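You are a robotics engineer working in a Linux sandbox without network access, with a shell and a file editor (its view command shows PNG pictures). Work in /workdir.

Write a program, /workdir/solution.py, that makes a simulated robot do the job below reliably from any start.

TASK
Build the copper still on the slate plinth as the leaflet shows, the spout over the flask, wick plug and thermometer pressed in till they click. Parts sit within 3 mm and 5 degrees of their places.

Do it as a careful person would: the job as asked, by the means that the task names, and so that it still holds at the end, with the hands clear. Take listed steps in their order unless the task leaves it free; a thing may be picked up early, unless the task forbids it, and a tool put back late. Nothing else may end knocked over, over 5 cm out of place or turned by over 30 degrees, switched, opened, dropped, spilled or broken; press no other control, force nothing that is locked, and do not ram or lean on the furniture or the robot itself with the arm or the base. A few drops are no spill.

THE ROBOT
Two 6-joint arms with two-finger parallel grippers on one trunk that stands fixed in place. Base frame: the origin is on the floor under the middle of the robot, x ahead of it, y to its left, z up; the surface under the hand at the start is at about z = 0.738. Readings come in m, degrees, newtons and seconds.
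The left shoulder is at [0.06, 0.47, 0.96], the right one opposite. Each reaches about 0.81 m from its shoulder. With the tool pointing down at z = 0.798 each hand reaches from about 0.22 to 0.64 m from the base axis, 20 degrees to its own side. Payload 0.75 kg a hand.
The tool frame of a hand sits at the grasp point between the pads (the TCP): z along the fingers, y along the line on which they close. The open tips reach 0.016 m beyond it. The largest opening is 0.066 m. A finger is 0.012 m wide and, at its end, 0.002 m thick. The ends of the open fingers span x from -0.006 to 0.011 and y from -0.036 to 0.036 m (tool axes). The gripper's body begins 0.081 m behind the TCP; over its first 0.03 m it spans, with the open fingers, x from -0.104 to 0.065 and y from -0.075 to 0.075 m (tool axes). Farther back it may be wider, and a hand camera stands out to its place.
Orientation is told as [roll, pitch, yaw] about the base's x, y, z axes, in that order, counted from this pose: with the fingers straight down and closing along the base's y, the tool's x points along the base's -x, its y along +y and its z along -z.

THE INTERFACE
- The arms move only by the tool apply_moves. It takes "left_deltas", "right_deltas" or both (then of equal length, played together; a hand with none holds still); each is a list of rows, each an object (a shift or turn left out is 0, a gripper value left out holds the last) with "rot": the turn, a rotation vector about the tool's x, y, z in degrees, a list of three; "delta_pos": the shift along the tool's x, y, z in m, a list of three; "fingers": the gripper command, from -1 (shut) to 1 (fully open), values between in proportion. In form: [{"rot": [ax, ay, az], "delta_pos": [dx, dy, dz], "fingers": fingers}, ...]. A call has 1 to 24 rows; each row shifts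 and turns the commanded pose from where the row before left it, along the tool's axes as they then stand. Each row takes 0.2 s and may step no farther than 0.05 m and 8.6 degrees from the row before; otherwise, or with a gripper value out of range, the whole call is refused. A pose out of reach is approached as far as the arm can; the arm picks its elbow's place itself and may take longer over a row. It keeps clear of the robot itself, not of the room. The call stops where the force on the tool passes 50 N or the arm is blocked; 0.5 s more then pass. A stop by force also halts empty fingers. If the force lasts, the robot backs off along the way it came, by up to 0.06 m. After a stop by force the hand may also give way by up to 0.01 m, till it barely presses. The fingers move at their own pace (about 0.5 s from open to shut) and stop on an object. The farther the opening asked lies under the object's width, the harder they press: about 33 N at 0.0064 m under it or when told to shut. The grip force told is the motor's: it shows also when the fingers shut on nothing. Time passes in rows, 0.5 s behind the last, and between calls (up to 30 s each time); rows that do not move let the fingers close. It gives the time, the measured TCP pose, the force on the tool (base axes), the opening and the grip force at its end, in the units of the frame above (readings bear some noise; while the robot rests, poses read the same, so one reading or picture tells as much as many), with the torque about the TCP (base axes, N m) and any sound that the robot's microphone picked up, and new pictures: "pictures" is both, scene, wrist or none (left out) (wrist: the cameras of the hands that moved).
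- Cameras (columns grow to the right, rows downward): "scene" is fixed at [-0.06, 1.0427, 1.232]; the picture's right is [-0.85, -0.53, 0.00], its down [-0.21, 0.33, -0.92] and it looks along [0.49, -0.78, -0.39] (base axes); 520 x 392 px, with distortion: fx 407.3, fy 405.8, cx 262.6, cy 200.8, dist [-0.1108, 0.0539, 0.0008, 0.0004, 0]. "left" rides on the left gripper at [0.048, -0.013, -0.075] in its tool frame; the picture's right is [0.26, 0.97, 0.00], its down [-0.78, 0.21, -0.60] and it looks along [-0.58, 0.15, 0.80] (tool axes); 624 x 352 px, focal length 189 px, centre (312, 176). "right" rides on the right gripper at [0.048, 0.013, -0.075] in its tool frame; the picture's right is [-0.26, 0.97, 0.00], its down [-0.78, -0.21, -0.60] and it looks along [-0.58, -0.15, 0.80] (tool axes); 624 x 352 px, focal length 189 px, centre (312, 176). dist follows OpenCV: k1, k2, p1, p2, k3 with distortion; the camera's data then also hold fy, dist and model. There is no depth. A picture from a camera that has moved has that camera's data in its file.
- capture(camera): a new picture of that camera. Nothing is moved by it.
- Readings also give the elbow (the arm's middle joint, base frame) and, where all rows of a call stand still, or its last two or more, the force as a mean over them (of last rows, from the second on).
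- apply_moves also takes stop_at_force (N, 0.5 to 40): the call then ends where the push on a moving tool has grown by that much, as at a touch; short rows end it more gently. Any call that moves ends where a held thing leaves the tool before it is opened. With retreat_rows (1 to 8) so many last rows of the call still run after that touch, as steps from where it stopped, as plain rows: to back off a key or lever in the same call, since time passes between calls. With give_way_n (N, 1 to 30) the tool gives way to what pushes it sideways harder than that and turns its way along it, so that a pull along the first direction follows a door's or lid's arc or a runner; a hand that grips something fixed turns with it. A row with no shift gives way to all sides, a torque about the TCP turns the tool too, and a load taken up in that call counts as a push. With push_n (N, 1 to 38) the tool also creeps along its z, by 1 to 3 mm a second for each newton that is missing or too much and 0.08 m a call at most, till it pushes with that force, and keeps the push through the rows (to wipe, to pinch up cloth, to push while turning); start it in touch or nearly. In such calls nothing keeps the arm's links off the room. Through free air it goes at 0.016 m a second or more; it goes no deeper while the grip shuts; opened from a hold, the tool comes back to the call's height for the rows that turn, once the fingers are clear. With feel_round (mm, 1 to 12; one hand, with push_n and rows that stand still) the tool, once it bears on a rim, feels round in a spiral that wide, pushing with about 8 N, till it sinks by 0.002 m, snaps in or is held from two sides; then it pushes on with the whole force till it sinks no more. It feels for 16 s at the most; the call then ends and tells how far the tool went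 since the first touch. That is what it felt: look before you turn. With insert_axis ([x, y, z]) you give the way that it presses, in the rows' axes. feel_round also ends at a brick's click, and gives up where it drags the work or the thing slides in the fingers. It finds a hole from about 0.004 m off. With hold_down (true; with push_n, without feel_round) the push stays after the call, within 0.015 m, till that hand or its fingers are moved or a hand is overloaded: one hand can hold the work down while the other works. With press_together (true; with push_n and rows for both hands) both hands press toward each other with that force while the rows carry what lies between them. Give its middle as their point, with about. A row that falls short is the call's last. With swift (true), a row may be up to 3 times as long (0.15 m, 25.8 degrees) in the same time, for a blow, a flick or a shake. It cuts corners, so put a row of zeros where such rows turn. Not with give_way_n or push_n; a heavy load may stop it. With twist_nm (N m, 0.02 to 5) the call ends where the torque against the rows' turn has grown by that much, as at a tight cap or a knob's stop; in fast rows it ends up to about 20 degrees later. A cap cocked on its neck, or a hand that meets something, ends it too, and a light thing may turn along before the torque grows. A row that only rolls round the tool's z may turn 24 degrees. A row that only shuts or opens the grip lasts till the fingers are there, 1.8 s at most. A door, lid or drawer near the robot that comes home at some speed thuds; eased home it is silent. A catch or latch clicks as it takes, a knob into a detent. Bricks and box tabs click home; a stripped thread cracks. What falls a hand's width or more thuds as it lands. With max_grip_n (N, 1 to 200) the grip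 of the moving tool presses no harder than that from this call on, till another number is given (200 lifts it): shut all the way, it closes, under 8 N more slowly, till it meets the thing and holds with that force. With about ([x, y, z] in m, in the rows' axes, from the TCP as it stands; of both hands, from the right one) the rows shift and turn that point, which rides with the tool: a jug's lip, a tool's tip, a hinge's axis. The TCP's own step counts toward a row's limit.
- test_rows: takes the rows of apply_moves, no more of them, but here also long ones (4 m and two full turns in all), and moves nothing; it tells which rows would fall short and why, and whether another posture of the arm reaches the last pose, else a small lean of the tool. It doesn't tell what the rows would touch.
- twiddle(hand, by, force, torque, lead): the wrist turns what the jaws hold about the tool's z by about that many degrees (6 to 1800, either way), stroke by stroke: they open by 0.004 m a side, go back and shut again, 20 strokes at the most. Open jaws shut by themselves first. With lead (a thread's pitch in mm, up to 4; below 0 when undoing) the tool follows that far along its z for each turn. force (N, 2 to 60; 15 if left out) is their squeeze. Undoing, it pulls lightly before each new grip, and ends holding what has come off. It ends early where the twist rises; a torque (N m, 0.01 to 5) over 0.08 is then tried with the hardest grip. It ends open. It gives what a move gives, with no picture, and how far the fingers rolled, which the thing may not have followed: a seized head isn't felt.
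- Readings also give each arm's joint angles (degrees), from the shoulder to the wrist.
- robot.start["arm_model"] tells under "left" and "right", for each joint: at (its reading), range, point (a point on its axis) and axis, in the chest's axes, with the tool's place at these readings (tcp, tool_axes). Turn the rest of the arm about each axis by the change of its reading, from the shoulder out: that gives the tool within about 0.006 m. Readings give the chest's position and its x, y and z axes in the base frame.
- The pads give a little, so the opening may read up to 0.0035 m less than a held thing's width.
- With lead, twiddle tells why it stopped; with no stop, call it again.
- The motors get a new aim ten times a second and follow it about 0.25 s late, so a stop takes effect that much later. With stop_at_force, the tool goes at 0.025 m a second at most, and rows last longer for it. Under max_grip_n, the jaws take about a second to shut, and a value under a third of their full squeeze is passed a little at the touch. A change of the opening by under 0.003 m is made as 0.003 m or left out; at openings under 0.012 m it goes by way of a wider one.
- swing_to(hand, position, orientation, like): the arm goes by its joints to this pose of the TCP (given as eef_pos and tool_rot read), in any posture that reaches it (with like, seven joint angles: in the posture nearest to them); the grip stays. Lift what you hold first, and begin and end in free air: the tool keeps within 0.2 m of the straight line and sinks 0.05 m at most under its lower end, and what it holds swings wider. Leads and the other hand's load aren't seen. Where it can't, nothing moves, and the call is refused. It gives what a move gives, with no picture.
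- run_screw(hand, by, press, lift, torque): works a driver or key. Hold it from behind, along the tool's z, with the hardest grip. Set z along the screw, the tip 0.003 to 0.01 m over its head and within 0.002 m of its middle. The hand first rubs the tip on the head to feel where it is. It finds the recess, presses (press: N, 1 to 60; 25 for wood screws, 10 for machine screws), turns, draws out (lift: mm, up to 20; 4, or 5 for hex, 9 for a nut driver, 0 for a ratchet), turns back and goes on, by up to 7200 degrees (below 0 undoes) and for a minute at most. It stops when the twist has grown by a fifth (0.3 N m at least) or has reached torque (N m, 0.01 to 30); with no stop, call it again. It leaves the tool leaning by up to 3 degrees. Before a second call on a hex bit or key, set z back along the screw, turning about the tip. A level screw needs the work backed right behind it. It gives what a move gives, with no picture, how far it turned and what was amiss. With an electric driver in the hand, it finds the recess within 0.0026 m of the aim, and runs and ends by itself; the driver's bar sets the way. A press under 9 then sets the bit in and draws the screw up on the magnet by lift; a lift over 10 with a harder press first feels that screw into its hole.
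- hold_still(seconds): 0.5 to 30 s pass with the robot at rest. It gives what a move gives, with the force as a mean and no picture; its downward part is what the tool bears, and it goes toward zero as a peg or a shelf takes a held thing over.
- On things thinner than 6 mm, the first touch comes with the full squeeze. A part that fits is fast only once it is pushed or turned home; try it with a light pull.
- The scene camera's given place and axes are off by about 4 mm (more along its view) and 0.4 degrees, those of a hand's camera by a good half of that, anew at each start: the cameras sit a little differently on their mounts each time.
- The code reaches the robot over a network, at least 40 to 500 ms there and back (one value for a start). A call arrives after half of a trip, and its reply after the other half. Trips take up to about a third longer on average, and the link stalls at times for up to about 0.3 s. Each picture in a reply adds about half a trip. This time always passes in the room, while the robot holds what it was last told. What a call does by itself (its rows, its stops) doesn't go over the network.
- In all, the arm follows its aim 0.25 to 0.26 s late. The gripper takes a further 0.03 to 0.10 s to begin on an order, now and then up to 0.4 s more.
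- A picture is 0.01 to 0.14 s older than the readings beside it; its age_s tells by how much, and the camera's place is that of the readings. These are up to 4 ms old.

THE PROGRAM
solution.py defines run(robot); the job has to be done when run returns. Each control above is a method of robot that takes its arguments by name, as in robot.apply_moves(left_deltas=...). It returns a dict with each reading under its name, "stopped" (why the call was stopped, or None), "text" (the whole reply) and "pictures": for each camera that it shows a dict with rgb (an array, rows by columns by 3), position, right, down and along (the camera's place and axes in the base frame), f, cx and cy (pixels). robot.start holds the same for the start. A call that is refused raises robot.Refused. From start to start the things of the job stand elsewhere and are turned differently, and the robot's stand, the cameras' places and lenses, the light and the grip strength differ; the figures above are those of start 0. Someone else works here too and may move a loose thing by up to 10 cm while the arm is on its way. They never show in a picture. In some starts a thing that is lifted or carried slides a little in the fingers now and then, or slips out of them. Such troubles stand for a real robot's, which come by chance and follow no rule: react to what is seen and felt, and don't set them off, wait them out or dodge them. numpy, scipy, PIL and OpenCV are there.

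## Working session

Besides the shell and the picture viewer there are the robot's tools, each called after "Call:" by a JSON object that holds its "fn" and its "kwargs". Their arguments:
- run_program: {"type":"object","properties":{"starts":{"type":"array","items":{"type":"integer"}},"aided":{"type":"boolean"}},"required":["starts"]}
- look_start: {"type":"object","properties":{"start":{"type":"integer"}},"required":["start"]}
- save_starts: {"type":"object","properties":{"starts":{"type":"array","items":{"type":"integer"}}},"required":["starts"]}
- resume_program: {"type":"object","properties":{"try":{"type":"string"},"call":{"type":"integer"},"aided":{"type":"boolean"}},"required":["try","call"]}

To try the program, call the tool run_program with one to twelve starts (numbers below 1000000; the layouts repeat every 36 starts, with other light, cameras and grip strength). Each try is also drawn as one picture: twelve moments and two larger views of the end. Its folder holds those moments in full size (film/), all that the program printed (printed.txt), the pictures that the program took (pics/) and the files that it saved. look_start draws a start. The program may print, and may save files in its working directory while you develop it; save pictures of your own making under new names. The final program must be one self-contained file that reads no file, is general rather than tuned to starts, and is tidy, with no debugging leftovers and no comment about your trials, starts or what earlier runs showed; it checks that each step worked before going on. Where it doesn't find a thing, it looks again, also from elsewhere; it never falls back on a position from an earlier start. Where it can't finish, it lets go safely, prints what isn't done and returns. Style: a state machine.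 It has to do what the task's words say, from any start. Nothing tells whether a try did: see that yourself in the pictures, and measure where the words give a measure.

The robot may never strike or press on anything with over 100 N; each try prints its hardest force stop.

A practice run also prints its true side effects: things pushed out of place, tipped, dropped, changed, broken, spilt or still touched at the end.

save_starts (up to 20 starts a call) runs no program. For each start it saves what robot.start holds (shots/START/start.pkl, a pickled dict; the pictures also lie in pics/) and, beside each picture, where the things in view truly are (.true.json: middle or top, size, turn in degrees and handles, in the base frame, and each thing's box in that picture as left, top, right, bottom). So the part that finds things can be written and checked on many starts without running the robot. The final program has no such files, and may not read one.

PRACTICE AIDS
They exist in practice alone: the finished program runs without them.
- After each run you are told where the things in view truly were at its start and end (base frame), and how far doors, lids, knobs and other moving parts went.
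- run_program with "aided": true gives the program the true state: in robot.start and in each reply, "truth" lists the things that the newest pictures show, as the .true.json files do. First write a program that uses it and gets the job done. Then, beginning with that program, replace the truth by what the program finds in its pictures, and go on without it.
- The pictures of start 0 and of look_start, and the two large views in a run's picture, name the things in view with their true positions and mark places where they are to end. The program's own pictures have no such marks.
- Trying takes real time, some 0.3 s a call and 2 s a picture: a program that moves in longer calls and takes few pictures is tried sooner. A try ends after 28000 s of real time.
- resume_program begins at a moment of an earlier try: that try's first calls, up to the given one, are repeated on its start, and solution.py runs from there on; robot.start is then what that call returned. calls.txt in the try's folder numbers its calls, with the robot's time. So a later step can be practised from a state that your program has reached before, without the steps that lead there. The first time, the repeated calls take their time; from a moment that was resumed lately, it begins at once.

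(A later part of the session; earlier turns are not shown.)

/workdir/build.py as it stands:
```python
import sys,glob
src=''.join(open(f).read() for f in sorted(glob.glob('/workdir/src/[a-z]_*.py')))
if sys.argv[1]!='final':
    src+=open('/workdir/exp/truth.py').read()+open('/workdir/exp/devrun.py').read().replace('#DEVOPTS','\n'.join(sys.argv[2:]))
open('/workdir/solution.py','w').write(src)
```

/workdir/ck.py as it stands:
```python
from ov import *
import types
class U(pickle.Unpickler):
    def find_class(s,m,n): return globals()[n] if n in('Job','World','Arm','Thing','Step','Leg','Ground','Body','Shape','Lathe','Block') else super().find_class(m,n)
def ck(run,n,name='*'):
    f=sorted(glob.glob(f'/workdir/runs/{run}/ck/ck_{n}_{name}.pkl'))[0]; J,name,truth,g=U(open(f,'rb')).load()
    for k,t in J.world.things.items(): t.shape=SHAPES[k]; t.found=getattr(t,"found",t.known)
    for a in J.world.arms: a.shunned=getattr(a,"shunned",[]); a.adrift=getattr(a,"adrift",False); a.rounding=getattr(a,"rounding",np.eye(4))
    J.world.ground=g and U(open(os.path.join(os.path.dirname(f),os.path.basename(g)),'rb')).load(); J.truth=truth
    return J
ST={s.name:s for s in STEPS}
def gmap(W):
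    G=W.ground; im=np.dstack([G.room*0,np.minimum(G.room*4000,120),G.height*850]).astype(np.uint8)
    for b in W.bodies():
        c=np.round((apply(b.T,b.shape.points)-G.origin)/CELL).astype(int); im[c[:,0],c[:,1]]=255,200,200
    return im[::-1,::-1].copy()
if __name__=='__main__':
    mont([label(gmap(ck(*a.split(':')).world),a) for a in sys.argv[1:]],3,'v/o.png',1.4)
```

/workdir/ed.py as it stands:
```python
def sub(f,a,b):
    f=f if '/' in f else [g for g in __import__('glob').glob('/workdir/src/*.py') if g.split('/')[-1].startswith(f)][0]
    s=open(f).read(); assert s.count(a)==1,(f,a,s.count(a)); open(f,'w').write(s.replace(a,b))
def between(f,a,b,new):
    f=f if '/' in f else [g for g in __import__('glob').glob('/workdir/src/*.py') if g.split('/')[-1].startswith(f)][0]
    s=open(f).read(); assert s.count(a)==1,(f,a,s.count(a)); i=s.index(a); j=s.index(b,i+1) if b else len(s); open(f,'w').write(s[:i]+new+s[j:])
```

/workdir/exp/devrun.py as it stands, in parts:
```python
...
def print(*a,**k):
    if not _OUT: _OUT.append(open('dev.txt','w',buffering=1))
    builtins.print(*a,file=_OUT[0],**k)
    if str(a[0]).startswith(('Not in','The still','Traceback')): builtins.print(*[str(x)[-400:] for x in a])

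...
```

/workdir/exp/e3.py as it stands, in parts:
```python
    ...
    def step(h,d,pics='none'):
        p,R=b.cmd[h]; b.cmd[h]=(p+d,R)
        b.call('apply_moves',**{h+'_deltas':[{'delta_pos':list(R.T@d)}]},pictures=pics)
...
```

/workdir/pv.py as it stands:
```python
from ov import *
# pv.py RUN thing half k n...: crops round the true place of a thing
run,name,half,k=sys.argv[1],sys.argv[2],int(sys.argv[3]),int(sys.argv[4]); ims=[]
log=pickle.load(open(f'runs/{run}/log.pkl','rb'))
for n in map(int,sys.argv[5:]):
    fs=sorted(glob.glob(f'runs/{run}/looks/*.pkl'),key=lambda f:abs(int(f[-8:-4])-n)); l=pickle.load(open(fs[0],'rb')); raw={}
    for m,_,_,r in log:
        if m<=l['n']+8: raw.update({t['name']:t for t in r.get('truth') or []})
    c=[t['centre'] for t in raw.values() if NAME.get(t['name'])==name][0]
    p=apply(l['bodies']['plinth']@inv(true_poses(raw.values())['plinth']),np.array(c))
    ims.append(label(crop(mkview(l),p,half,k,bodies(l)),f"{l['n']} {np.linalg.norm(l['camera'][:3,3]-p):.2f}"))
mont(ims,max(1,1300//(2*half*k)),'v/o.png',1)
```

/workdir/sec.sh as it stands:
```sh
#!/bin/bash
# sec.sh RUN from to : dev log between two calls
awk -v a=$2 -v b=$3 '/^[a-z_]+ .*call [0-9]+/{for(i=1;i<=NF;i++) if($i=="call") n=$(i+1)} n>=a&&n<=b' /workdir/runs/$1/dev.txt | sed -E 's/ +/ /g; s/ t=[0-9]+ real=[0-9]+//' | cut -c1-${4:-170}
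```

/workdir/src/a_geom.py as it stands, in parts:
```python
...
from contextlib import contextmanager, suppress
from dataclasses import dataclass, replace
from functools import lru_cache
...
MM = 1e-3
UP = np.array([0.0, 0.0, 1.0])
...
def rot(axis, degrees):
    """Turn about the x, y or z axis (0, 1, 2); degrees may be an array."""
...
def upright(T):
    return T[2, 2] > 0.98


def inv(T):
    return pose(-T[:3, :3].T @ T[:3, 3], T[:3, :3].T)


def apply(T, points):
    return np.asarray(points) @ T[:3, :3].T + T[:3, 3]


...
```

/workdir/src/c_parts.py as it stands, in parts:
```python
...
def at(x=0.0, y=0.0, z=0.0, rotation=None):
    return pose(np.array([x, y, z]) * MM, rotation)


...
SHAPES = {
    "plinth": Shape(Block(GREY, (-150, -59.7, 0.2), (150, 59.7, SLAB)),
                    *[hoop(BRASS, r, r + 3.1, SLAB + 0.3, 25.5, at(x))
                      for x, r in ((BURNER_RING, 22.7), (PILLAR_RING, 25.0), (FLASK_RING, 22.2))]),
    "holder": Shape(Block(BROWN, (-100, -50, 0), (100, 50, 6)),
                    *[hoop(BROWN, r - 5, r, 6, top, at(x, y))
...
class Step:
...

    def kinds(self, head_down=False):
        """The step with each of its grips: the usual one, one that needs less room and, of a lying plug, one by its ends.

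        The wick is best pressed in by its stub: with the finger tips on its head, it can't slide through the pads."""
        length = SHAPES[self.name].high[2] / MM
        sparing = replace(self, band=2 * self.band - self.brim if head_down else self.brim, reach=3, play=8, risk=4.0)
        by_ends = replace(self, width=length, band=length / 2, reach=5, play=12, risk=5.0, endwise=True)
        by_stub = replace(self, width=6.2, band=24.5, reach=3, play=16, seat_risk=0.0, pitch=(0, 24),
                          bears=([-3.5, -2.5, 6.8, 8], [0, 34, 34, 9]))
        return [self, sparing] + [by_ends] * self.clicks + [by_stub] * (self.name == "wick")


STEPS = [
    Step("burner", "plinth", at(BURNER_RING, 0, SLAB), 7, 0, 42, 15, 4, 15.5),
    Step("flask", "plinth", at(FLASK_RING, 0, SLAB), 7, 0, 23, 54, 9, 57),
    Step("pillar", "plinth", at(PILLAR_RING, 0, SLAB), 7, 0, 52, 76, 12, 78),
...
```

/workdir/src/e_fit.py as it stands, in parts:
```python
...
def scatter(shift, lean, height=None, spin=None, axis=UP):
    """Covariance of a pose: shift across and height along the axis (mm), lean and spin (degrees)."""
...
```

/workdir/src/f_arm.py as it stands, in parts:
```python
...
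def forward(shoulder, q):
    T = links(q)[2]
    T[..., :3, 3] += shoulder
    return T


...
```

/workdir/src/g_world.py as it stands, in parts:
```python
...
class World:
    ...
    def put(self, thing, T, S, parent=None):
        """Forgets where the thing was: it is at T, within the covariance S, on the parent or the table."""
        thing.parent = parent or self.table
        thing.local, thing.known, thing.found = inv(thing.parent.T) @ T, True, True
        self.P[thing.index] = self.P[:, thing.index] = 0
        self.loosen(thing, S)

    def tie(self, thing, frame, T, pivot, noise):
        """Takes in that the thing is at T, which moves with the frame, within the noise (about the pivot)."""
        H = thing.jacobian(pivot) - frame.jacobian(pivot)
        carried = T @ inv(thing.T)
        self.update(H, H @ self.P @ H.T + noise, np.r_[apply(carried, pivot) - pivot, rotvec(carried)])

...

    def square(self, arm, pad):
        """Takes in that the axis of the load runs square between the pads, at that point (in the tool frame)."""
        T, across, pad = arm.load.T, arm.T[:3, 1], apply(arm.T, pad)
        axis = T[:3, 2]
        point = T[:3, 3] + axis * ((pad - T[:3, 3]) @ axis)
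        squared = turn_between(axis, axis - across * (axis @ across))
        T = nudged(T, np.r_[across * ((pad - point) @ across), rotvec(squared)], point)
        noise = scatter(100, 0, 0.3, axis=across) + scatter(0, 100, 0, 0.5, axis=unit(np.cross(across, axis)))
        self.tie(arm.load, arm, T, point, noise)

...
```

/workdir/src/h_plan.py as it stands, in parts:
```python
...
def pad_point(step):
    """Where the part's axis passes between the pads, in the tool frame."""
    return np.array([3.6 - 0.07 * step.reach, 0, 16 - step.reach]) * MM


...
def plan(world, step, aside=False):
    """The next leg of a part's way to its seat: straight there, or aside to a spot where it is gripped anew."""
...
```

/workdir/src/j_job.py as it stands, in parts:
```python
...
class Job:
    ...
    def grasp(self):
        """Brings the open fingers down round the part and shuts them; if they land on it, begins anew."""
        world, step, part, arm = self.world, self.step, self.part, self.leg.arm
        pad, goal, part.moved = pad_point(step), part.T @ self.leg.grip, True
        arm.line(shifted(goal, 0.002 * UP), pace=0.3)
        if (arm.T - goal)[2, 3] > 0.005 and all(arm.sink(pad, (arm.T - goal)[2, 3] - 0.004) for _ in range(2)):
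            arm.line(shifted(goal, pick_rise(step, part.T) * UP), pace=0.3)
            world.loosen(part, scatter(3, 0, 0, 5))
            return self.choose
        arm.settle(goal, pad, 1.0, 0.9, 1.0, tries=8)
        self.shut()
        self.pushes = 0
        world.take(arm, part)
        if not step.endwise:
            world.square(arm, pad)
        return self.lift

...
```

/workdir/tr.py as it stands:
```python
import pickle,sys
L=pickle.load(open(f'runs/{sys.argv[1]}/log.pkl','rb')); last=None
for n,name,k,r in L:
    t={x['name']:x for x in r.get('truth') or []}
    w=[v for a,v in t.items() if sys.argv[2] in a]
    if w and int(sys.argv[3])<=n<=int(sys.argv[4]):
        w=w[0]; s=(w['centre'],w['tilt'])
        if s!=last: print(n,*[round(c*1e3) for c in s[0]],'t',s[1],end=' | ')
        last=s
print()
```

View /workdir/v/o.png

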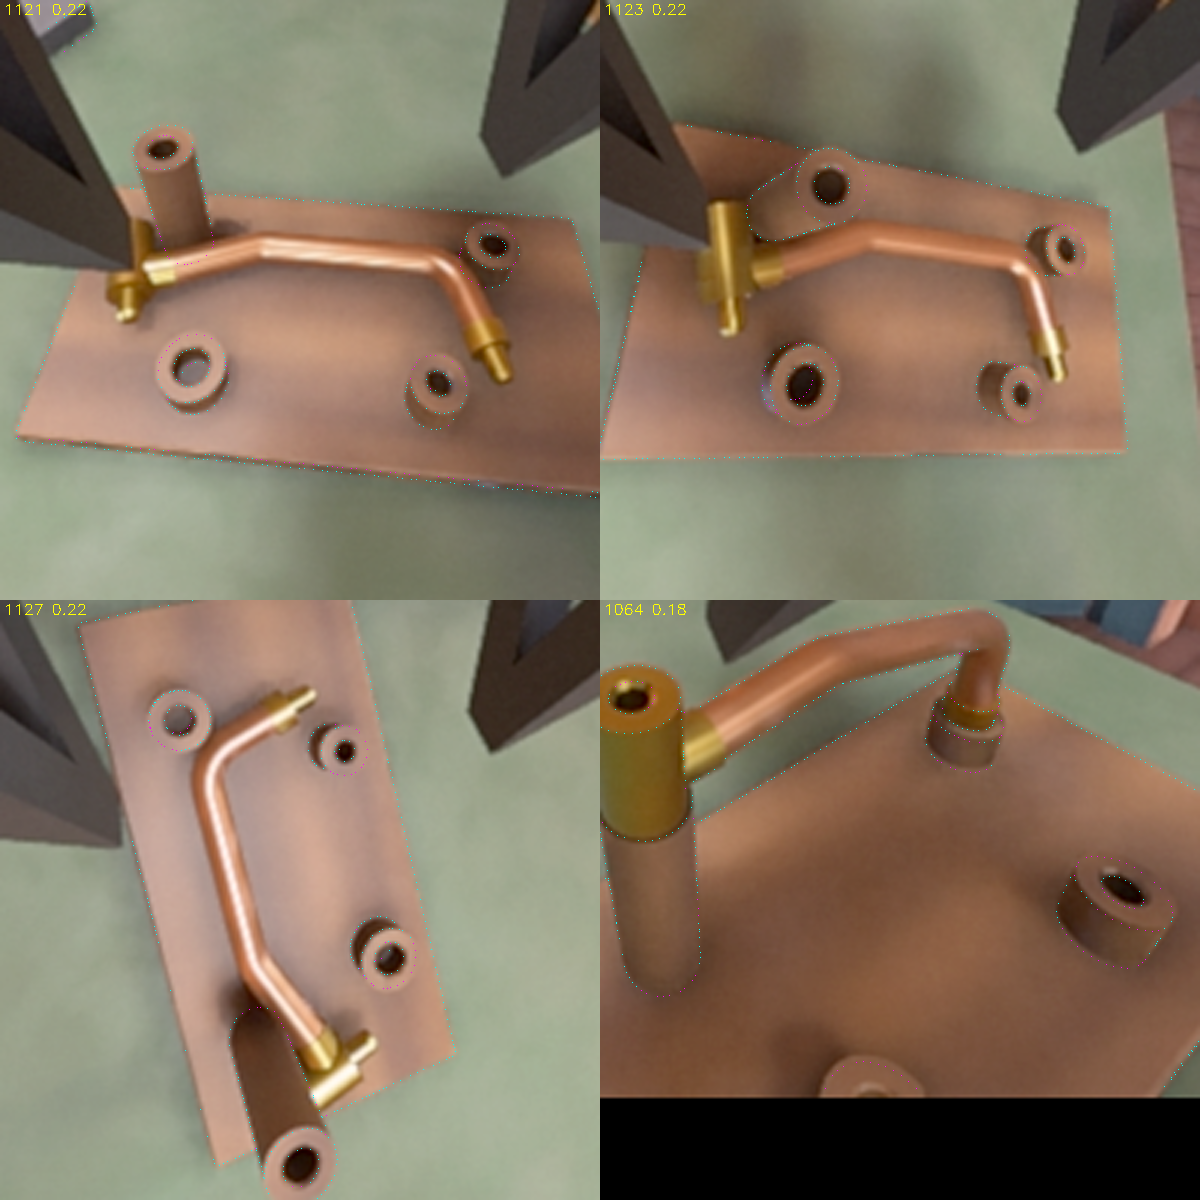

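```bash
cd /workdir && sed -n 1,60p src/c_parts.py; grep -n "endwise\|\.band" src/*.py | cut -c1-170; grep -n "def resting_poses" -A28 src/*.py
```

```text
# ---------------------------------------------------------------- the kit (sizes in mm)

BROWN, BRASS, BLACK, GREY, WHITE, TABLE = range(6)
SLAB, BURNER_RING, PILLAR_RING, FLASK_RING, PIPE_SPAN = 20.0, -85.0, 35.0, 108.0, 120.0


def at(x=0.0, y=0.0, z=0.0, rotation=None):
    return pose(np.array([x, y, z]) * MM, rotation)


def hoop(stuff, inner, outer, low, high, frame=None, **edges):
    return Lathe(stuff, [(inner, low), (outer, low), (outer, high), (inner, high), (inner, low)], frame, **edges)


SHAPES = {
    "plinth": Shape(Block(GREY, (-150, -59.7, 0.2), (150, 59.7, SLAB)),
                    *[hoop(BRASS, r, r + 3.1, SLAB + 0.3, 25.5, at(x))
                      for x, r in ((BURNER_RING, 22.7), (PILLAR_RING, 25.0), (FLASK_RING, 22.2))]),
    "holder": Shape(Block(BROWN, (-100, -50, 0), (100, 50, 6)),
                    *[hoop(BROWN, r - 5, r, 6, top, at(x, y))
                      for x, y, r, top in ((-60, 25, 10, 66), (60, 25, 10, 19.5), (-45, -28, 11, 17.3), (35, -28, 8.8, 21.7))]),
    "burner": Shape(Lathe(BRASS, [(0, 0), (21, 0), (21, 18.3), (18.2, 22.8), (9.6, 24), (9.6, 28), (6.9, 28), (5.9, 26.6),
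                                  (5.9, 16), (0, 16)])),
    "flask": Shape(Lathe(GREY, [(0, 0), *curve((20.6, 0), (21.3, 7), (20.8, 15), (16.1, 29), (11.7, 43), (10.9, 52),
                                               (12.3, 62)), (0, 62)])),
    "pillar": Shape(Lathe(BROWN, [(0, 0), (24.1, 0), (24.1, 9), (13.9, 19.6), (13.9, 62.8), (26, 70.1), (26, 82),
                                  (20.8, 82), (20.8, 74.2), (0, 74.2)])),
    "wick": Shape(Lathe(BRASS, [(0, 0), (3.8, 0), (5.4, 1.2), (5.4, 8.3), (9.55, 8.3), (9.55, 17.4), (8, 18.6), (0, 18.6)]),
                  Lathe(WHITE, [(0, 18.6), (3.1, 18.6), (3.1, 26), (0, 26)]), spacing=1.5),
    "stove": Shape(hoop(BLACK, 27.1, 30.1, 0, 11.6), hoop(BLACK, 27.2, 30, 44, 58),
                   hoop(BLACK, 27.7, 29.4, 11.6, 44, rims=False, limbs=False)),
    "boiler": Shape(Lathe(BROWN, [(0, 0), (25.5, 0), (25.5, 7.9),
                                  *curve((33.4, 7.9), (40.5, 19), (42, 32), (36, 50), (26.1, 60.1), pieces=3),
                                  (26.1, 80), (24.3, 80), (24.3, 59.6), (19.2, 59.6), (19.2, 10), (0, 10)])),
    "sieve": Shape(Lathe(BRASS, [(0, 0), (22.5, 0), (22.5, 2), (2.6, 2), (2.6, 22.4), (6.1, 22.4), (6.1, 33.2), (4.7, 34.8),
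                                 (0, 34.8)]), spacing=2),
    "column": Shape(Lathe(BROWN, [(20.4, 0), (22.6, 0), (22.6, 9.8), (26, 9.8), (26, 50), (24, 50), (24, 11), (20.4, 11),
                                   (20.4, 0)])),
    "dome": Shape(Lathe(BROWN, [(0, 0), (22.8, 0), (22.8, 9.9),
                                 *curve((26.5, 9.9), (30, 23.5), (25.3, 36), (15.1, 45), (9, 50.1), pieces=3),
                                 (9, 64), (5.7, 64), (5.7, 50), (0, 50)])),
    "cooler": Shape(Lathe(BROWN, [(0, 0), (19.3, 0), (19.3, 8.2), (29.6, 8.2), (29.6, 79), (30.6, 81), (30.6, 83),
                                   (28.3, 83), (28.3, 10.5), (0, 10.5)]),
                    rod(BRASS, 2.2, (29.6, 0, 21), (71.7, 0, 18.2)), rod(BRASS, 2.2, (71.7, 0, 18.2), (73.4, 0, 6.5))),
    "coil": Shape(hoop(BROWN, 21.8, 26, 0, 57),
                  Lathe(BRASS, [(0, 74), (8.9, 74), (8.9, 94), (5.7, 94), (5.7, 80), (0, 80)])),
    "pipe": Shape(Lathe(BRASS, [(0, 44), (2.9, 44), (3.9, 45), (3.9, 54), (8.8, 54), (8.8, 82), (4.2, 82), (4.2, 68), (0, 68)]),
                  rod(BRASS, 6.4, (8, 0, 62), (16.3, 0, 62)),
                  *[rod(BROWN, 5.7, a, b) for a, b in pairwise([(16.3, 0, 62.3), (47, 0, 65.6), (52, 0, 65.4), (110.7, 0, 48.7),
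                                                                (117.1, 0, 43.9), (120, 0, 37.1), (120, 0, 18.5)])],
                  Lathe(BRASS, [(0, 0), (2.9, 0), (3.9, 1), (3.9, 10.3), (7.2, 10.3), (7.2, 18.5), (0, 18.5)], at(PIPE_SPAN))),
    "thermometer": Shape(Lathe(GREY, [(0, 0), (2.9, 0), (2.9, 15), (16, 15), (16, 25), (15.1, 26.7), (0, 26.7)]),
                         Lathe(WHITE, [(0, 26), (14, 26), (14, 26.8), (0, 26.8)], rims=False, limbs=False), spacing=2),
}
KEYED = ("plinth", "holder", "cooler", "pipe")       # the things that are not round
SPOUT = Shape(*SHAPES["cooler"].solids[1:])
PIPE_IN_HOLDER = at(-60, 25, 12)
PIPE_FEET = np.array([(0, 0, 44), (PIPE_SPAN, 0, 0)]) * MM
src/c_parts.py:83:    endwise: bool = False   # the fingers close along its axis
src/c_parts.py:94:        sparing = replace(self, band=2 * self.band - self.brim if head_down else self.brim, reach=3, play=8, risk=4.0)
src/c_parts.py:95:        by_ends = replace(self, width=length, band=length / 2, reach=5, play=12, risk=5.0, endwise=True)
src/h_plan.py:111:    pitched = rot(0, np.array([90, -90])) if step.endwise else rot(1, 180 - np.unique(PITCHES.clip(*step.pitch)))
src/h_plan.py:115:    G[..., :3, 3] = (step.band * UP - R @ pad_point(step) / MM) * MM
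src/h_plan.py:172:    return top + (step.reach + 22.5 - step.band * T[2, 2]) * MM
src/j_job.py:334:        if not step.endwise:
src/j_job.py:514:            keels = gap < 5 and np.linalg.norm((arm.T - anchor)[:2, 3]) > 0.14 * step.band * MM
src/i_find.py:67:def resting_poses(name):
src/i_find.py-68-    """The poses in which a thing stays put on a level top, with its weight over the origin; upright first."""
src/i_find.py-69-    shape, keyed = SHAPES[name], name in KEYED
src/i_find.py-70-    points = np.vstack([shape.points, shape.creases[:, :3]])
src/i_find.py-71-    if keyed:
src/i_find.py-72-        z, a = np.linspace(-1, 1, 2000), np.arange(2000) * 2.39996
src/i_find.py-73-    else:
src/i_find.py-74-        z, a = -np.cos(np.radians(np.arange(181))), np.zeros(181)
src/i_find.py-75-    downs = np.c_[np.sqrt(1 - z * z) * np.cos(a), np.sqrt(1 - z * z) * np.sin(a), z]
src/i_find.py-76-    lowest = np.array([(points @ down).max() for down in downs])
src/i_find.py-77-    height = lowest - downs @ shape.weight
src/i_find.py-78-    stable = height <= [height[downs @ down > (0.93 if keyed else 0.995)].min() for down in downs]
src/i_find.py-79-    poses = [pose(lowest[k] * UP, turn_between(downs[k], -UP)) for k in np.flatnonzero(stable | (z == -1))]
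src/i_find.py-80-    return [shifted(T, -apply(T, shape.weight) * [1, 1, 0]) for T in poses]
src/i_find.py-81-
src/i_find.py-82-
src/i_find.py-83-def spins_of(name, rest):
src/i_find.py-84-    """The turns about the upright in which a resting thing looks different."""
src/i_find.py-85-    return np.arange(0, 360, 8 if name in KEYED else 18 if abs(rest[2, 2]) < 0.98 else 360)
src/i_find.py-86-
src/i_find.py-87-
src/i_find.py-88-def onto_ground(world, spots):
src/i_find.py-89-    """Sets the spots on the table, or on the plinth or the holder's board where they lie over those."""
src/i_find.py-90-    spots[:, 2] = world.floor
src/i_find.py-91-    for tray in (world.things["plinth"], world.things["holder"]):
src/i_find.py-92-        if tray.known:
src/i_find.py-93-            top = tray.shape.solids[0].high
src/i_find.py-94-            spots[(np.abs(apply(inv(tray.T), spots)) < top + 0.002)[:, :2].all(1), 2] += top[2]
src/i_find.py-95-    return spots
```

```bash
cd /workdir && cat > e.py <<'E'
from ed import *
sub('c_',"    endwise: bool = False   # the fingers close along its axis\n","    endwise: bool = False   # the fingers close along its axis\n    handle: np.ndarray = field(default_factory=at)      # the pose of the gripped axis in the part\n")
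between('c_',"    def kinds(","\n\nSTEPS = [",'''    def kinds(self, head_down=False):
        """The step with each of its grips: the usual one, one that needs less room and some for lying parts.

        The wick is best pressed in by its stub: with the finger tips on its head, it can't slide through the pads."""
        length = SHAPES[self.name].high[2] / MM
        kinds = [self, replace(self, band=2 * self.band - self.brim if head_down else self.brim, reach=3, play=8, risk=4.0)]
        if self.clicks:
            kinds.append(replace(self, width=length, band=length / 2, reach=5, play=12, risk=5.0, endwise=True))
        if self.name == "wick":
            kinds.append(replace(self, width=6.2, band=24.5, reach=3, play=16, seat_risk=0.0, pitch=(0, 24),
                                 bears=([-3.5, -2.5, 6.8, 8], [0, 34, 34, 9])))
        if self.name == "pipe":
            kinds.append(replace(self, width=11.4, band=12, reach=3, play=12, risk=8.0, seat_risk=10.0, handle=PIPE_TUBE))
        return kinds
''')
sub('c_',"PIPE_IN_HOLDER = at(-60, 25, 12)\n","PIPE_IN_HOLDER = at(-60, 25, 12)\nPIPE_TUBE = at(52, 0, 65.4, rot(1, 105.9))\n")
sub('h_',"""    G[..., :3, 3] = (step.band * UP - R @ pad_point(step) / MM) * MM
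    return G""","""    G[..., :3, 3] = (step.band * UP - R @ pad_point(step) / MM) * MM
    return step.handle @ G""")
sub('h_',"return top + (step.reach + 22.5 - step.band * T[2, 2]) * MM","return top + (step.reach + 22.5) * MM - apply(step.handle, step.band * MM * UP) @ T[2, :3]")
sub('j_',"world.square(arm, pad)","world.square(arm, pad, step.handle)")
sub('g_','''    def square(self, arm, pad):
        """Takes in that the axis of the load runs square between the pads, at that point (in the tool frame)."""
        T, across, pad = arm.load.T, arm.T[:3, 1], apply(arm.T, pad)''','''    def square(self, arm, pad, handle):
        """Takes in that the axis of the load's handle runs square between the pads, at that point (in the tool frame)."""
        T, across, pad = arm.load.T @ handle, arm.T[:3, 1], apply(arm.T, pad)''')
sub('g_',"self.tie(arm.load, arm, T, point, noise)","self.tie(arm.load, arm, T @ inv(handle), point, noise)")
sub('a_',"from dataclasses import dataclass, replace","from dataclasses import dataclass, field, replace")
E
python e.py && python build.py dev && sed -i 's/^    J.world.ground=g and/    for s in [J.step]+([J.leg.step] if J.leg else []):\n        if s: s.handle=getattr(s,"handle",np.eye(4)); s.pitch=s.pitch if isinstance(s.pitch,tuple) else (-s.pitch,s.pitch)\n&/' ck.py && cat > z2.py <<'E'
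from ck import *
import time
nm=sys.argv[1]
for a in sys.argv[2:]:
    J=ck(*a.split(':'),'choose'); W=J.world; th=W.things[nm]; st=ST[nm]; o=[]; t=time.time()
    for k in range(5):
        try: leg=plan(W,st)
        except Trouble as e: o.append(str(e)); break
        ln=lambda q: np.degrees(np.arccos(-forward(leg.arm.shoulder,q)[2,2]))
        o.append(f"{leg.arm.hand[0]} w{leg.step.width:.0f}r{leg.step.risk:.0f} c{leg.cost:.0f} {ln(leg.pick):.0f}>{ln(leg.place):.0f} {'SEAT' if leg.final else leg.onto.name+' '+('up' if upright(leg.goal) else 'lie')} |")
        if leg.final: break
        W.put(th,leg.onto.T@leg.goal,scatter(1,1))
    print(a[9:12],*o,f'{time.time()-t:.0f}s',flush=True)
E
python z2.py pipe 081_start317:1127 081_start317:1053 & python z2.py wick 081_start255:327 081_start320:548 081_start311:279 081_start314:299; wait; ./sec.sh 081_start314 790 800 200;  ./sec.sh 081_start311 840 905 200
```

```text
255 r w19r0 c6 44>46 table up | r w6r0 c2 12>12 SEAT | 8s
320 r w19r0 c14 1>7 table lie | l w19r0 c8 44>46 table up | r w6r0 c3 24>24 SEAT | 18s
317 r w11r8 c19 3>3 table lie | r w18r0 c6 36>56 SEAT | 29s
317 r w18r0 c3 24>24 SEAT | 1s
311 r w19r0 c12 6>6 table lie | r w19r0 c5 35>55 table up | l w6r0 c1 0>0 SEAT | 20s
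314 r w19r0 c6 44>46 table up | l w6r0 c1 0>0 SEAT | 8s
grasp pipe call 792
 settle 2x [-0.2 0.6 0.3] [0.2 0.2 0.1]
lift pipe call 796
 STOPPED 797 stopped in row 4 (right hand): the held thing left the tool; the commanded pose is now the measured one []
TROUBLE 797 lift the right arm fell short (stopped in row 4 (right hand): the held thing left the tool; the commanded pose is now the measured one)
recover pipe call 797
lower pipe call 843
 look 844 r 0.1s pipe(0.72,242,0) dome(0.59,134,1) | err vs dome [ 0. -0.2 -0.7] tilt 0.6/[1]
 look 845 l 0.3s pipe(0.48,137,0) pipe(0.52,144,1) dome(0.74,34,1) | err vs dome [-0. -0.6 -0.3] tilt 0.6/[1]
 settle 7x [-0.4 0.3 -1.7] [ 0.4 -0.8 0.5]
 sink 853 False 0.1,-1.3,3.2(F-2.4) 0.4,-0.9,0.7(o0.07 F2.1)
release pipe call 853
check pipe call 856
 look 857 r 0.1s pipe(0.74,218,0) dome(0.55,82,1) | err vs dome [-0.1 -0.3 1. ] tilt 0.0/[0]
 look 858 l 0.2s pipe(0.46,129,1) coil(0.28,102,1) dome(0.77,26,1) | err vs dome [-0. -0.6 1. ] tilt 0.1/[0]
 true seat pipe [0] [-0.1 0.7 -1. ] pl [-0.8 1.5 -0.5] est [-1.3 1.3 1.9]
choose pipe call 858
approach thermometer call 858 right onto=pipe risk=0 cost=5.8 q=[ 27. 59. 68. -67. 60. 116.]
 travel r 1 -> [ -0. -47. 124. -0. 70. -0.] off [-0.2 -2.1 -0.7 -0.1 -0. -0. ]
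 travel l 2 -> [ -1. -46. 125. 1. 70. -1.] off [-0.6 -1. -0. 0.7 -0.4 -0.8]
 travel r 1 -> [ 27. 54. 69. -64. 61. 112.] off [ 0.2 -0.1 0.1 0.7 -0.2 -0.6]
 look 866 r 0.2s ther(0.44,111,4) ther(0.46,107,0) | err vs plin [5.9 1.9 0.3] tilt 0.1/[0]
poise thermometer call 866
 look 868 r 0.2s ther(0.51,120,1) ther(0.52,116,0) | err vs plin [6.1 1.8 0.3] tilt 0.1/[0]
 settle 0x [-0.6 0.2 1.3] [0.2 0.4 0.3]
 look 869 r 0.2s ther(0.54,121,1) ther(0.53,123,0) | err vs plin [6.2 1.7 0.3] tilt 0.1/[0]
grasp thermometer call 869
 settle 0x [ 0.8 0.2 -0.7] [0.2 0.1 0.2]
lift thermometer call 871
 look 873 r 0.2s ther(0.54,87,1) ther(0.65,81,1) | err vs plin [ 6.2 1.8 -0. ] tilt 0.8/[1]
carry thermometer call 873
 travel r 2 -> [64. 48. 28. -0. 48. -0.] off [ 0.3 -2.4 4.3 -0.2 -2.3 -0.3]
 look 877 r 0.1s pipe(0.78,109,0) ther(0.48,82,1) ther(0.59,85,2) | err vs pipe [ 0.5 -0.5 0.3] tilt 1.6/[1]
align thermometer call 877
 travel l 1 -> [ -4. 16. 112. -79. 89. 0.] off [ 0.5 0.8 -0.2 0.1 -0.1 1. ]
 look 880 l 0.2s pipe(0.49,147,3) ther(0.53,58,1) ther(0.49,56,0) | err vs pipe [ 0.1 -0.3 -0.1] tilt 1.9/[1]
 settle 6x [-0.3 0.4 2.7] [ 0.4 -0.3 0.2]
 look 889 r 0.1s pipe(0.13,232,2) | err vs pipe [-2.2 3.4 7. ] tilt 0.5/[1]
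 look 890 l 0.2s pipe(0.23,150,4) ther(0.46,55,0) ther(0.48,54,0) | err vs pipe [-2.3 3.2 7.1] tilt 0.4/[1]
TROUBLE 890 align the pipe is not where it was
recover thermometer call 890
put_aside thermometer call 890
 travel l 1 -> [ 1. -45. 126. -0. 70. 0.] off [ 0.8 -0.4 0.6 -0.1 -0.1 0.5]
carry thermometer call 891
 SOUND 893 ['heard: thud']
 travel r 3 -> [ 47. 45. 86. 64. 64. -125.] off [ 0.1 -0.6 -0.1 -0.3 -0.2 0.1]
 look 895 r 0.2s ther(0.57,80,3) ther(0.6,81,0) | err vs pipe [ -45.1 -251.8 -180.6] tilt 0.5/[1]
set_down thermometer call 895
 settle 1x [ 1.2 -1.2 1.3] [-0.2 -0. 0.2]
 sink 901 True 0.1,2.6,3.2(F0.1) -0.7,2.2,0.2(o-0.30 F2.7) -0.6,2.5,0.2(o0.13 F3.8) -0.7,2.5,0.3(o0.31 F5.8) -0.5,2.6,0.3(o0.51 F8.3)
release thermometer call 901
check thermometer call 904
 look 905 r 0.2s ther(0.5,124,1) | err vs pipe [ -45. -252. -180.2] tilt 0.0/[0]
choose thermometer call 905
survey thermometer call 905
 travel r 1 -> [ -0. -47. 125. 0. 71. 0.] off [-0.3 -2. -0. 0.2 0.6 0.1]
 travel l 1 -> [-10. -27. 134. 0. 73. 6.] off [-0.4 -0.1 -0.2 0.4 0.4 0.1]
 travel l 1 -> [ -9. -0. 108. -1. 71. 7.] off [ 0.1 0.2 -0.1 -0.7 -0.3 0.4]
 travel l 1 -> [-9. 17. 86. 0. 67. 6.] off [ 0.2 -0.5 1. 0.2 -0.5 0.2]
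 travel l 1 -> [-31. 28. 69. -1. 68. -15.] off [-0.4 -0.1 -0.2 -0.5 0.3 -0.1]
 travel l 1 -> [-45. 39. 42. 0. 71. -30.] off [-0. 0.7 -0.8 0.3 0.5 0.1]
 travel l 1 -> [-55. 35. 48. -0. 86. -40.] off [-0.1 1.1 0.9 -0.3 -0.5 -0. ]
 travel l 2 -> [-39. 14. 66. 0. 100. -25.] off [ 0.3 -0.2 -0.2 0.2 0.1 0.1]
 travel l 2 -> [-64. 21. 79. -0. 74. -49.] off [ 0.3 0.1 -0.3 -0.2 0.1 0.2]
 travel l 1 -> [-57. 3. 105. 0. 72. -42.] off [-0. 0.1 0.5 0.2 -1. -0.2]
 travel l 1 -> [-42. -16. 124. 0. 71. -27.] off [-0.9 -0.8 -0.1 0.1 0.2 -0.9]
 travel l 1 -> [ -1. -45. 125. 0. 71. -1.] off [-0.7 -0.4 -0.3 0.3 0.5 -0.8]
 travel r 1 -> [ 9. -28. 134. -0. 74. -6.] off [-0.4 -0.3 -0.3 -0.2 -0. -0.2]
 travel r 1 -> [ 9. -1. 109. -0. 71. -6.] off [ 0.4 0.1 0.7 -0.1 -0.7 0.2]
 travel r 1 -> [ 9. 17. 84. 0. 69. -6.] off [ 0.1 0.4 -0.7 0.3 0.7 0.1]
 travel r 1 -> [30. 27. 70. 0. 68. 15.] off [ 0.2 -0. 0.1 0.1 0.2 -0. ]
 travel r 1 -> [46. 38. 55. 0. 60. 31.] off [ 0.5 0.6 -1.2 0. 1.1 0.5]
 travel r 1 -> [55. 33. 62. -0. 74. 40.] off [-0. 0.8 0.8 -0.1 -0.7 -0. ]
 travel r 1 -> [39. 15. 88. 0. 77. 25.] off [-0.4 0.1 0. 0.1 -0.2 0.1]
 travel r 1 -> [64. 21. 80. -0. 73. 49.] off [-0. 0.1 1.1 -0.2 -1.1 -0. ]
 travel r 1 -> [ 57. 2. 104. -0. 73. 42.] off [ 0.2 -0.1 -0.7 -0. 0.2 0.2]
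 travel r 1 -> [ 40. -16. 124. 0. 71. 25.] off [-0.3 0. -0.5 0. 0.1 -0.4]
 travel r 1 -> [ -0. -46. 126. 0. 70. -0.] off [-0.2 -0.9 0.8 0. 0. -0.3]
```

```bash
cd /workdir && cat jq.py | head -20; python jq.py 081_start311 r 874 894; python tr.py 081_start311 "swan neck pipe" 870 900; python tr.py 081_start311 "round thermometer" 870 900;  python tr.py 081_start311 "onion dome" 870 900; python pv.py 081_start311 dome 100 3 877 880 889 890
```

```text
# jq.py RUN l|r from to [step]
from jt import *
np.set_printoptions(precision=1)
run,h,a,b=sys.argv[1],sys.argv[2],int(sys.argv[3]),int(sys.argv[4]); stp=int(sys.argv[5]) if len(sys.argv)>5 else 1
n0=max(int(f.split('_')[1]) for f in os.listdir(f'runs/{run}/ck') if f.startswith('ck') and int(f.split('_')[1])<a)
L={n:(name,k,r) for n,name,k,r in pickle.load(open(f'runs/{run}/log.pkl','rb'))}
H={'l':'left','r':'right'}[h]
for i,(n,q,d,t) in enumerate(x for x in trace(run,h,n0,b) if x[0]>=a):
    if i%stp==0: print(n,L[n][0][:2],len(L[n][1].get(H+'_deltas',[])),' '.join(f'{x:.1f}' for x in q),'| lead',' '.join(f'{x:.1f}' for x in d),'| Nm',' '.join(f'{x:.1f}' for x in t[[1,2,4]]))
874 ap 24 26.5 39.2 63.6 -59.1 74.8 92.4 | lead -0.0 -1.9 -1.7 0.1 0.6 -0.6 | Nm 1.6 0.6 -0.5
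875 ap 1 26.5 38.2 63.5 -58.8 75.3 91.5 | lead -0.0 -1.9 -1.9 0.2 0.7 -0.8 | Nm 1.5 0.8 -0.1
876 ap 17 64.2 48.0 28.0 -2.0 51.3 0.5 | lead -0.2 1.9 -5.9 0.3 2.3 -0.4 | Nm 0.3 0.6 0.7
877 ap 1 64.2 48.0 28.0 -2.0 51.2 0.5 | lead -0.2 1.9 -5.9 0.4 2.4 -0.4 | Nm -0.3 -0.0 0.2
881 sw 0 64.2 48.8 27.8 -1.9 51.7 0.5 | lead -0.0 -0.7 0.1 -0.1 -0.5 0.0 | Nm -0.9 -0.9 -0.5
882 ap 5 63.9 49.7 29.5 -2.1 51.2 1.3 | lead -0.3 0.7 -0.5 -0.2 0.4 -0.0 | Nm -4.8 -2.5 -0.4
883 ap 3 63.6 51.4 25.2 -1.7 53.8 0.7 | lead 0.0 -2.1 0.1 0.1 -1.2 -0.1 | Nm 1.8 1.4 0.7
884 ap 3 63.6 51.1 25.8 -1.9 53.9 1.1 | lead 0.1 -2.5 1.4 0.2 -1.5 -0.2 | Nm -0.1 -1.0 -1.2
885 ap 3 63.8 50.7 27.9 -1.6 52.3 0.6 | lead 0.2 -2.7 0.2 -0.2 -0.9 0.2 | Nm 0.0 -1.4 -1.7
886 ap 3 63.7 50.6 27.9 -1.6 52.0 0.5 | lead 0.0 -3.1 0.1 0.2 -1.2 0.1 | Nm 1.4 0.1 -0.7
887 ap 2 63.7 49.7 28.7 -2.0 50.8 0.7 | lead 0.4 -2.5 -0.8 -0.3 -0.2 0.5 | Nm 0.4 -1.0 -1.5
888 ap 2 64.0 49.4 29.5 -2.4 50.5 1.6 | lead 0.3 -1.3 -1.2 0.3 0.3 -0.2 | Nm 0.3 -0.6 -0.9
889 ap 1 64.0 49.4 29.5 -2.4 50.5 1.6 | lead 0.3 -1.3 -1.2 0.3 0.3 -0.2 | Nm 0.7 -0.4 -0.9
892 ap 14 63.9 38.5 30.8 -2.3 61.4 1.7 | lead 0.1 -2.5 -0.4 0.0 -0.3 -0.1 | Nm 0.9 -0.3 -0.9
893 ap 15 47.2 35.5 86.2 57.6 71.8 -114.1 | lead -0.2 -1.5 -0.5 0.6 0.5 -0.2 | Nm 0.4 -1.4 -1.4
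894 ap 3 47.0 45.2 86.5 61.4 67.8 -123.5 | lead -0.3 0.1 -0.4 0.8 -0.2 -0.3 | Nm -0.6 -0.2 0.2
870 389 118 975 t 0 | 882 390 118 976 t 0 | 883 389 120 983 t 6 | 884 390 119 982 t 6 | 885 389 118 977 t 2 | 886 389 119 979 t 4 | 887 390 122 984 t 8 | 888 388 122 982 t 6 | 892 367 83 1068 t 13 | 893 290 -83 753 t 94 | 
870 633 -369 758 t 0 | 872 630 -370 785 t 1 | 874 630 -371 960 t 2 | 875 628 -372 969 t 2 | 876 372 176 1063 t 1 | 877 372 176 1064 t 1 | 879 373 176 1064 t 1 | 881 373 176 1054 t 1 | 882 376 175 1030 t 2 | 883 379 175 1036 t 0 | 884 379 173 1035 t 1 | 885 377 176 1027 t 1 | 886 378 176 1030 t 0 | 887 380 176 1039 t 1 | 888 377 176 1036 t 1 | 891 377 176 1036 t 0 | 892 355 131 1129 t 1 | 893 269 -2 881 t 1 | 894 269 -3 799 t 1 | 896 266 -3 763 t 1 | 897 269 0 761 t 1 | 898 268 0 758 t 1 | 
870 376 176 957 t 0 | 882 377 177 957 t 0 | 883 376 175 957 t 0 | 886 376 176 957 t 0 | 
```

View /workdir/v/o.png

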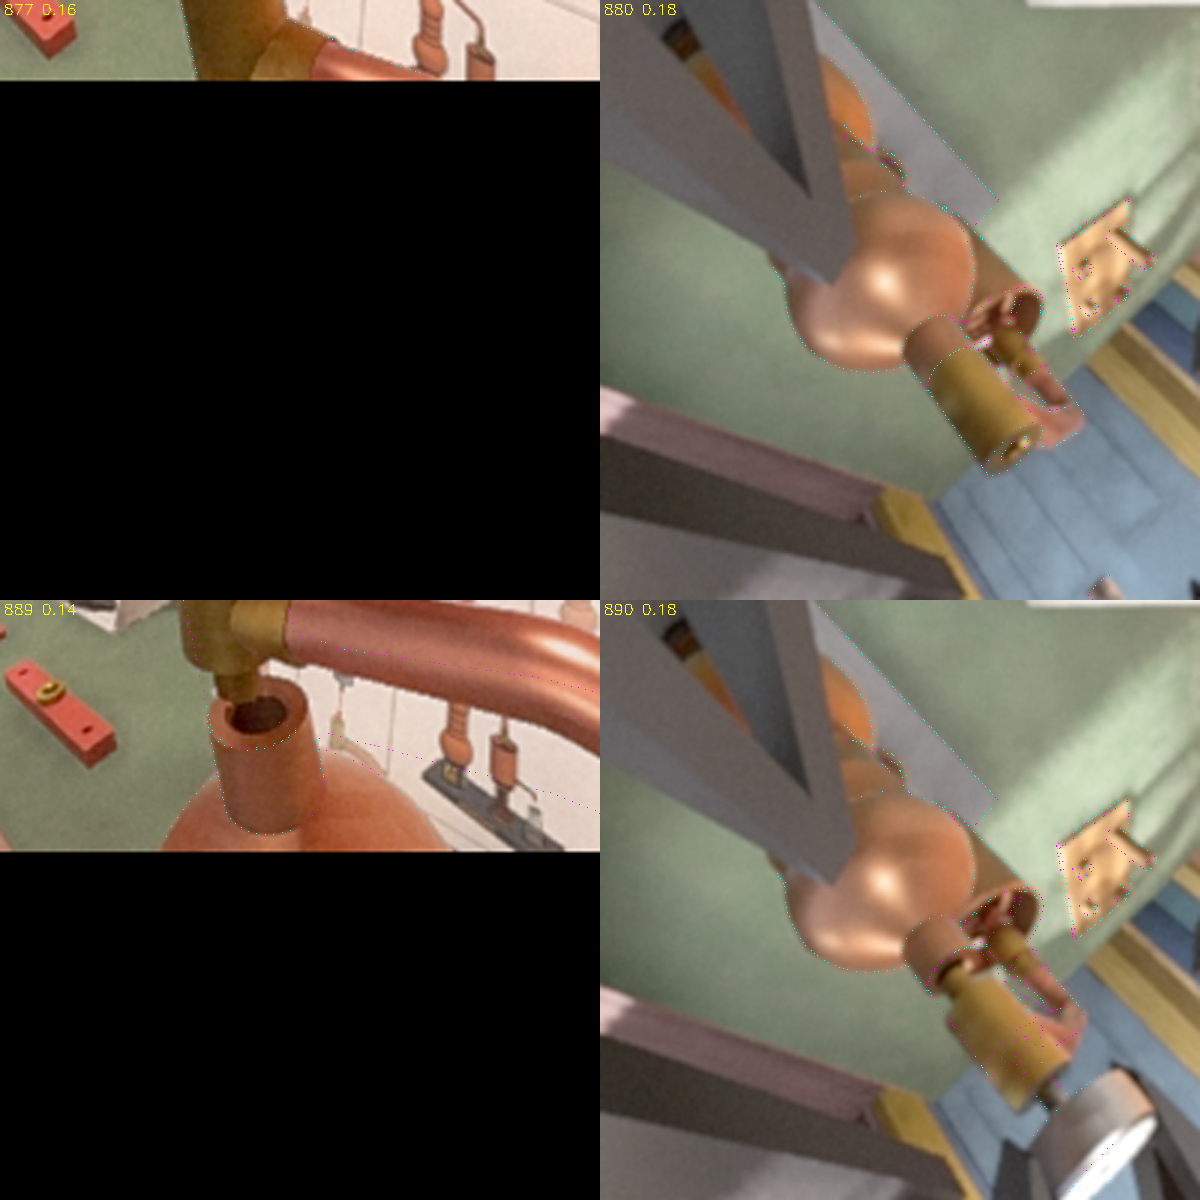

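```bash
cd /workdir && cat jt.py | head -50; sed -n 1,30p src/f_arm.py
```

```text
# jt.py RUN l|r ck_call last : commanded vs measured joints and torques
from ck import *
def trace(run,h,n0,n1):
    L=pickle.load(open(f'runs/{run}/log.pkl','rb')); a=ck(run,n0).world.arms[h=='r']; T=forward(SHOULDER[a.hand],a.aim+np.array([0,-1,-.4,0,0,0])*(n0==0)); a.snapped=False
    for n,name,k,r in L:
        if n0<n<=n1 and (a.hand+'_deltas' in k or k.get('hand')==a.hand):
            for row in k.get(a.hand+'_deltas',[]): T=T@pose(row.get('delta_pos',[0,0,0]),turn(np.radians(row.get('rot',[0,0,0]))))
            a.read(r)
            if name=='swing_to': T=pose(k['position'],Rotation.from_euler("xyz",k['orientation'],degrees=True).as_matrix()*[-1,1,-1])
            aim=inverse(SHOULDER[a.hand],T)[int(a.q[4]<0)]
            yield n,a.q,aim-a.q,np.degrees(joint_jacobian(SHOULDER[a.hand],a.q,r[a.hand+'_eef_pos']).T@a.wrench)
            if r['stopped']: T=forward(SHOULDER[a.hand],a.q)
if __name__=='__main__':
    np.set_printoptions(precision=1)
    for n,q,d,t in trace(sys.argv[1],sys.argv[2],int(sys.argv[3]),int(sys.argv[4])): print(n,q[[1,2,4]],'lead',d[[1,2,4]],'Nm',t[[1,2,4]])
def tau(q):
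    e,w,T,_=links(q); u=np.array([math.cos(math.radians(q[0])),math.sin(math.radians(q[0])),0]); a=math.radians(q[1])
    return 9.81*(.7926*(.0207*math.cos(a)+.226*math.sin(a))+1.444*e@u+.35/.3*(w-e)@u+.067/.2*(T[:3,3]-w)@u)
def alldata(pat):
  D=[]
  for run in [os.path.basename(f) for f in sorted(glob.glob(f'runs/{pat}')) if os.path.exists(f+'/ck/ck_0_begin.pkl')]:
    states=[l.split() for l in open(f'runs/{run}/dev.txt') if ' call ' in l and l[0]!=' ' and not l.startswith('T')]
    S=[(int(w[w.index('call')+1]),w[0],w[1]) for w in states]
    for h in 'lr':
        last=None
        for n,q,d,t in trace(run,h,0,9999):
            s=[x for x in S if x[0]<n][-1]; T=links(q)[2]; D.append((run,h,n,s[1],s[2],q,d,t,T[:3,3],q-(q if last is None else last))); last=q
  return D


# ---------------------------------------------------------------- the arms

SHOULDER = {"left": np.array([0.06, 0.47, 0.96]), "right": np.array([0.06, -0.47, 0.96])}
UPPER_ARM, FOREARM, HAND = np.array([0.06, 0.0, 0.3]), 0.3, 0.1998
Q_LOW = np.array([-125.0, -70.0, 20.0, -167.0, -97.0, -167.0])
Q_HIGH = np.array([125.0, 68.5, 168.0, 167.0, 118.0, 167.0])
Q_LOWEST, Q_HIGHEST = Q_LOW - [0, 0, 3.5, 4, 4, 4], Q_HIGH + [0, 0.5, 4, 4, 4, 4]      # for corrections
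SHOULDER_END, ELBOW_END = 69.9, 15.5
REST = np.array([0.0, -45.0, 125.0, 0.0, 70.0, 0.0])
STIFFNESS = np.array([4.0, 6.0, 5.0, 1.3, 1.5, 1.0])        # N m per degree
JERK = np.array([0.08, 0.15, 0.18, 0.18, 0.18, 0.1])        # degrees by which a short joint move lands off
SHARED_LEAD = np.array([0.5, 0.0, 0.4, 0.8, 0.6, 0.6])      # how far a joint's leads for both ways change together
WIDEST = 0.066
STATES = 2 * 15 + 6 * (len(SHAPES) + 3)

# One finger in the tool frame, with y counted outward from its pad.
FINGER_TIP = np.array([(-1, 0, 16), (8.2, 0, 16), (-1, 3, 16), (8.2, 3.5, 16)]) * MM
FINGER_HEEL = np.array([(-25.4, 6.5, -53), (18.9, 5, -34.5), (-25.4, 25, -53), (18.9, 23.7, -34.5)]) * MM
FINGER_ROOT = np.array([(x, y, z) for y in (6, 26) for x, z in
                        ((19, -34), (25.8, -44), (25.5, -53), (18.3, -75), (-18.3, -75), (-24, -53))]) * MM
FINGER_POINTS = np.vstack([FINGER_TIP + s * (FINGER_HEEL - FINGER_TIP) for s in (0, .08, .18, .3, .45, .7, 1)]
                          + [FINGER_ROOT])
# Balls (x, y, z, radius) that fill the right hand's body; the left hand is its mirror image.
HAND_BALLS = np.array([(-80, 0, -115, 33), (-45, 0, -105, 22), (54, 14, -84, 14), (35, 14, -85, 8),
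                       *[(0, y, -97, 30) for y in (-44, -15, 15, 44)],
                       (0, 0, -135, 36), (0, 0, -170, 34), (0, 0, -200, 36)]) * MM
```

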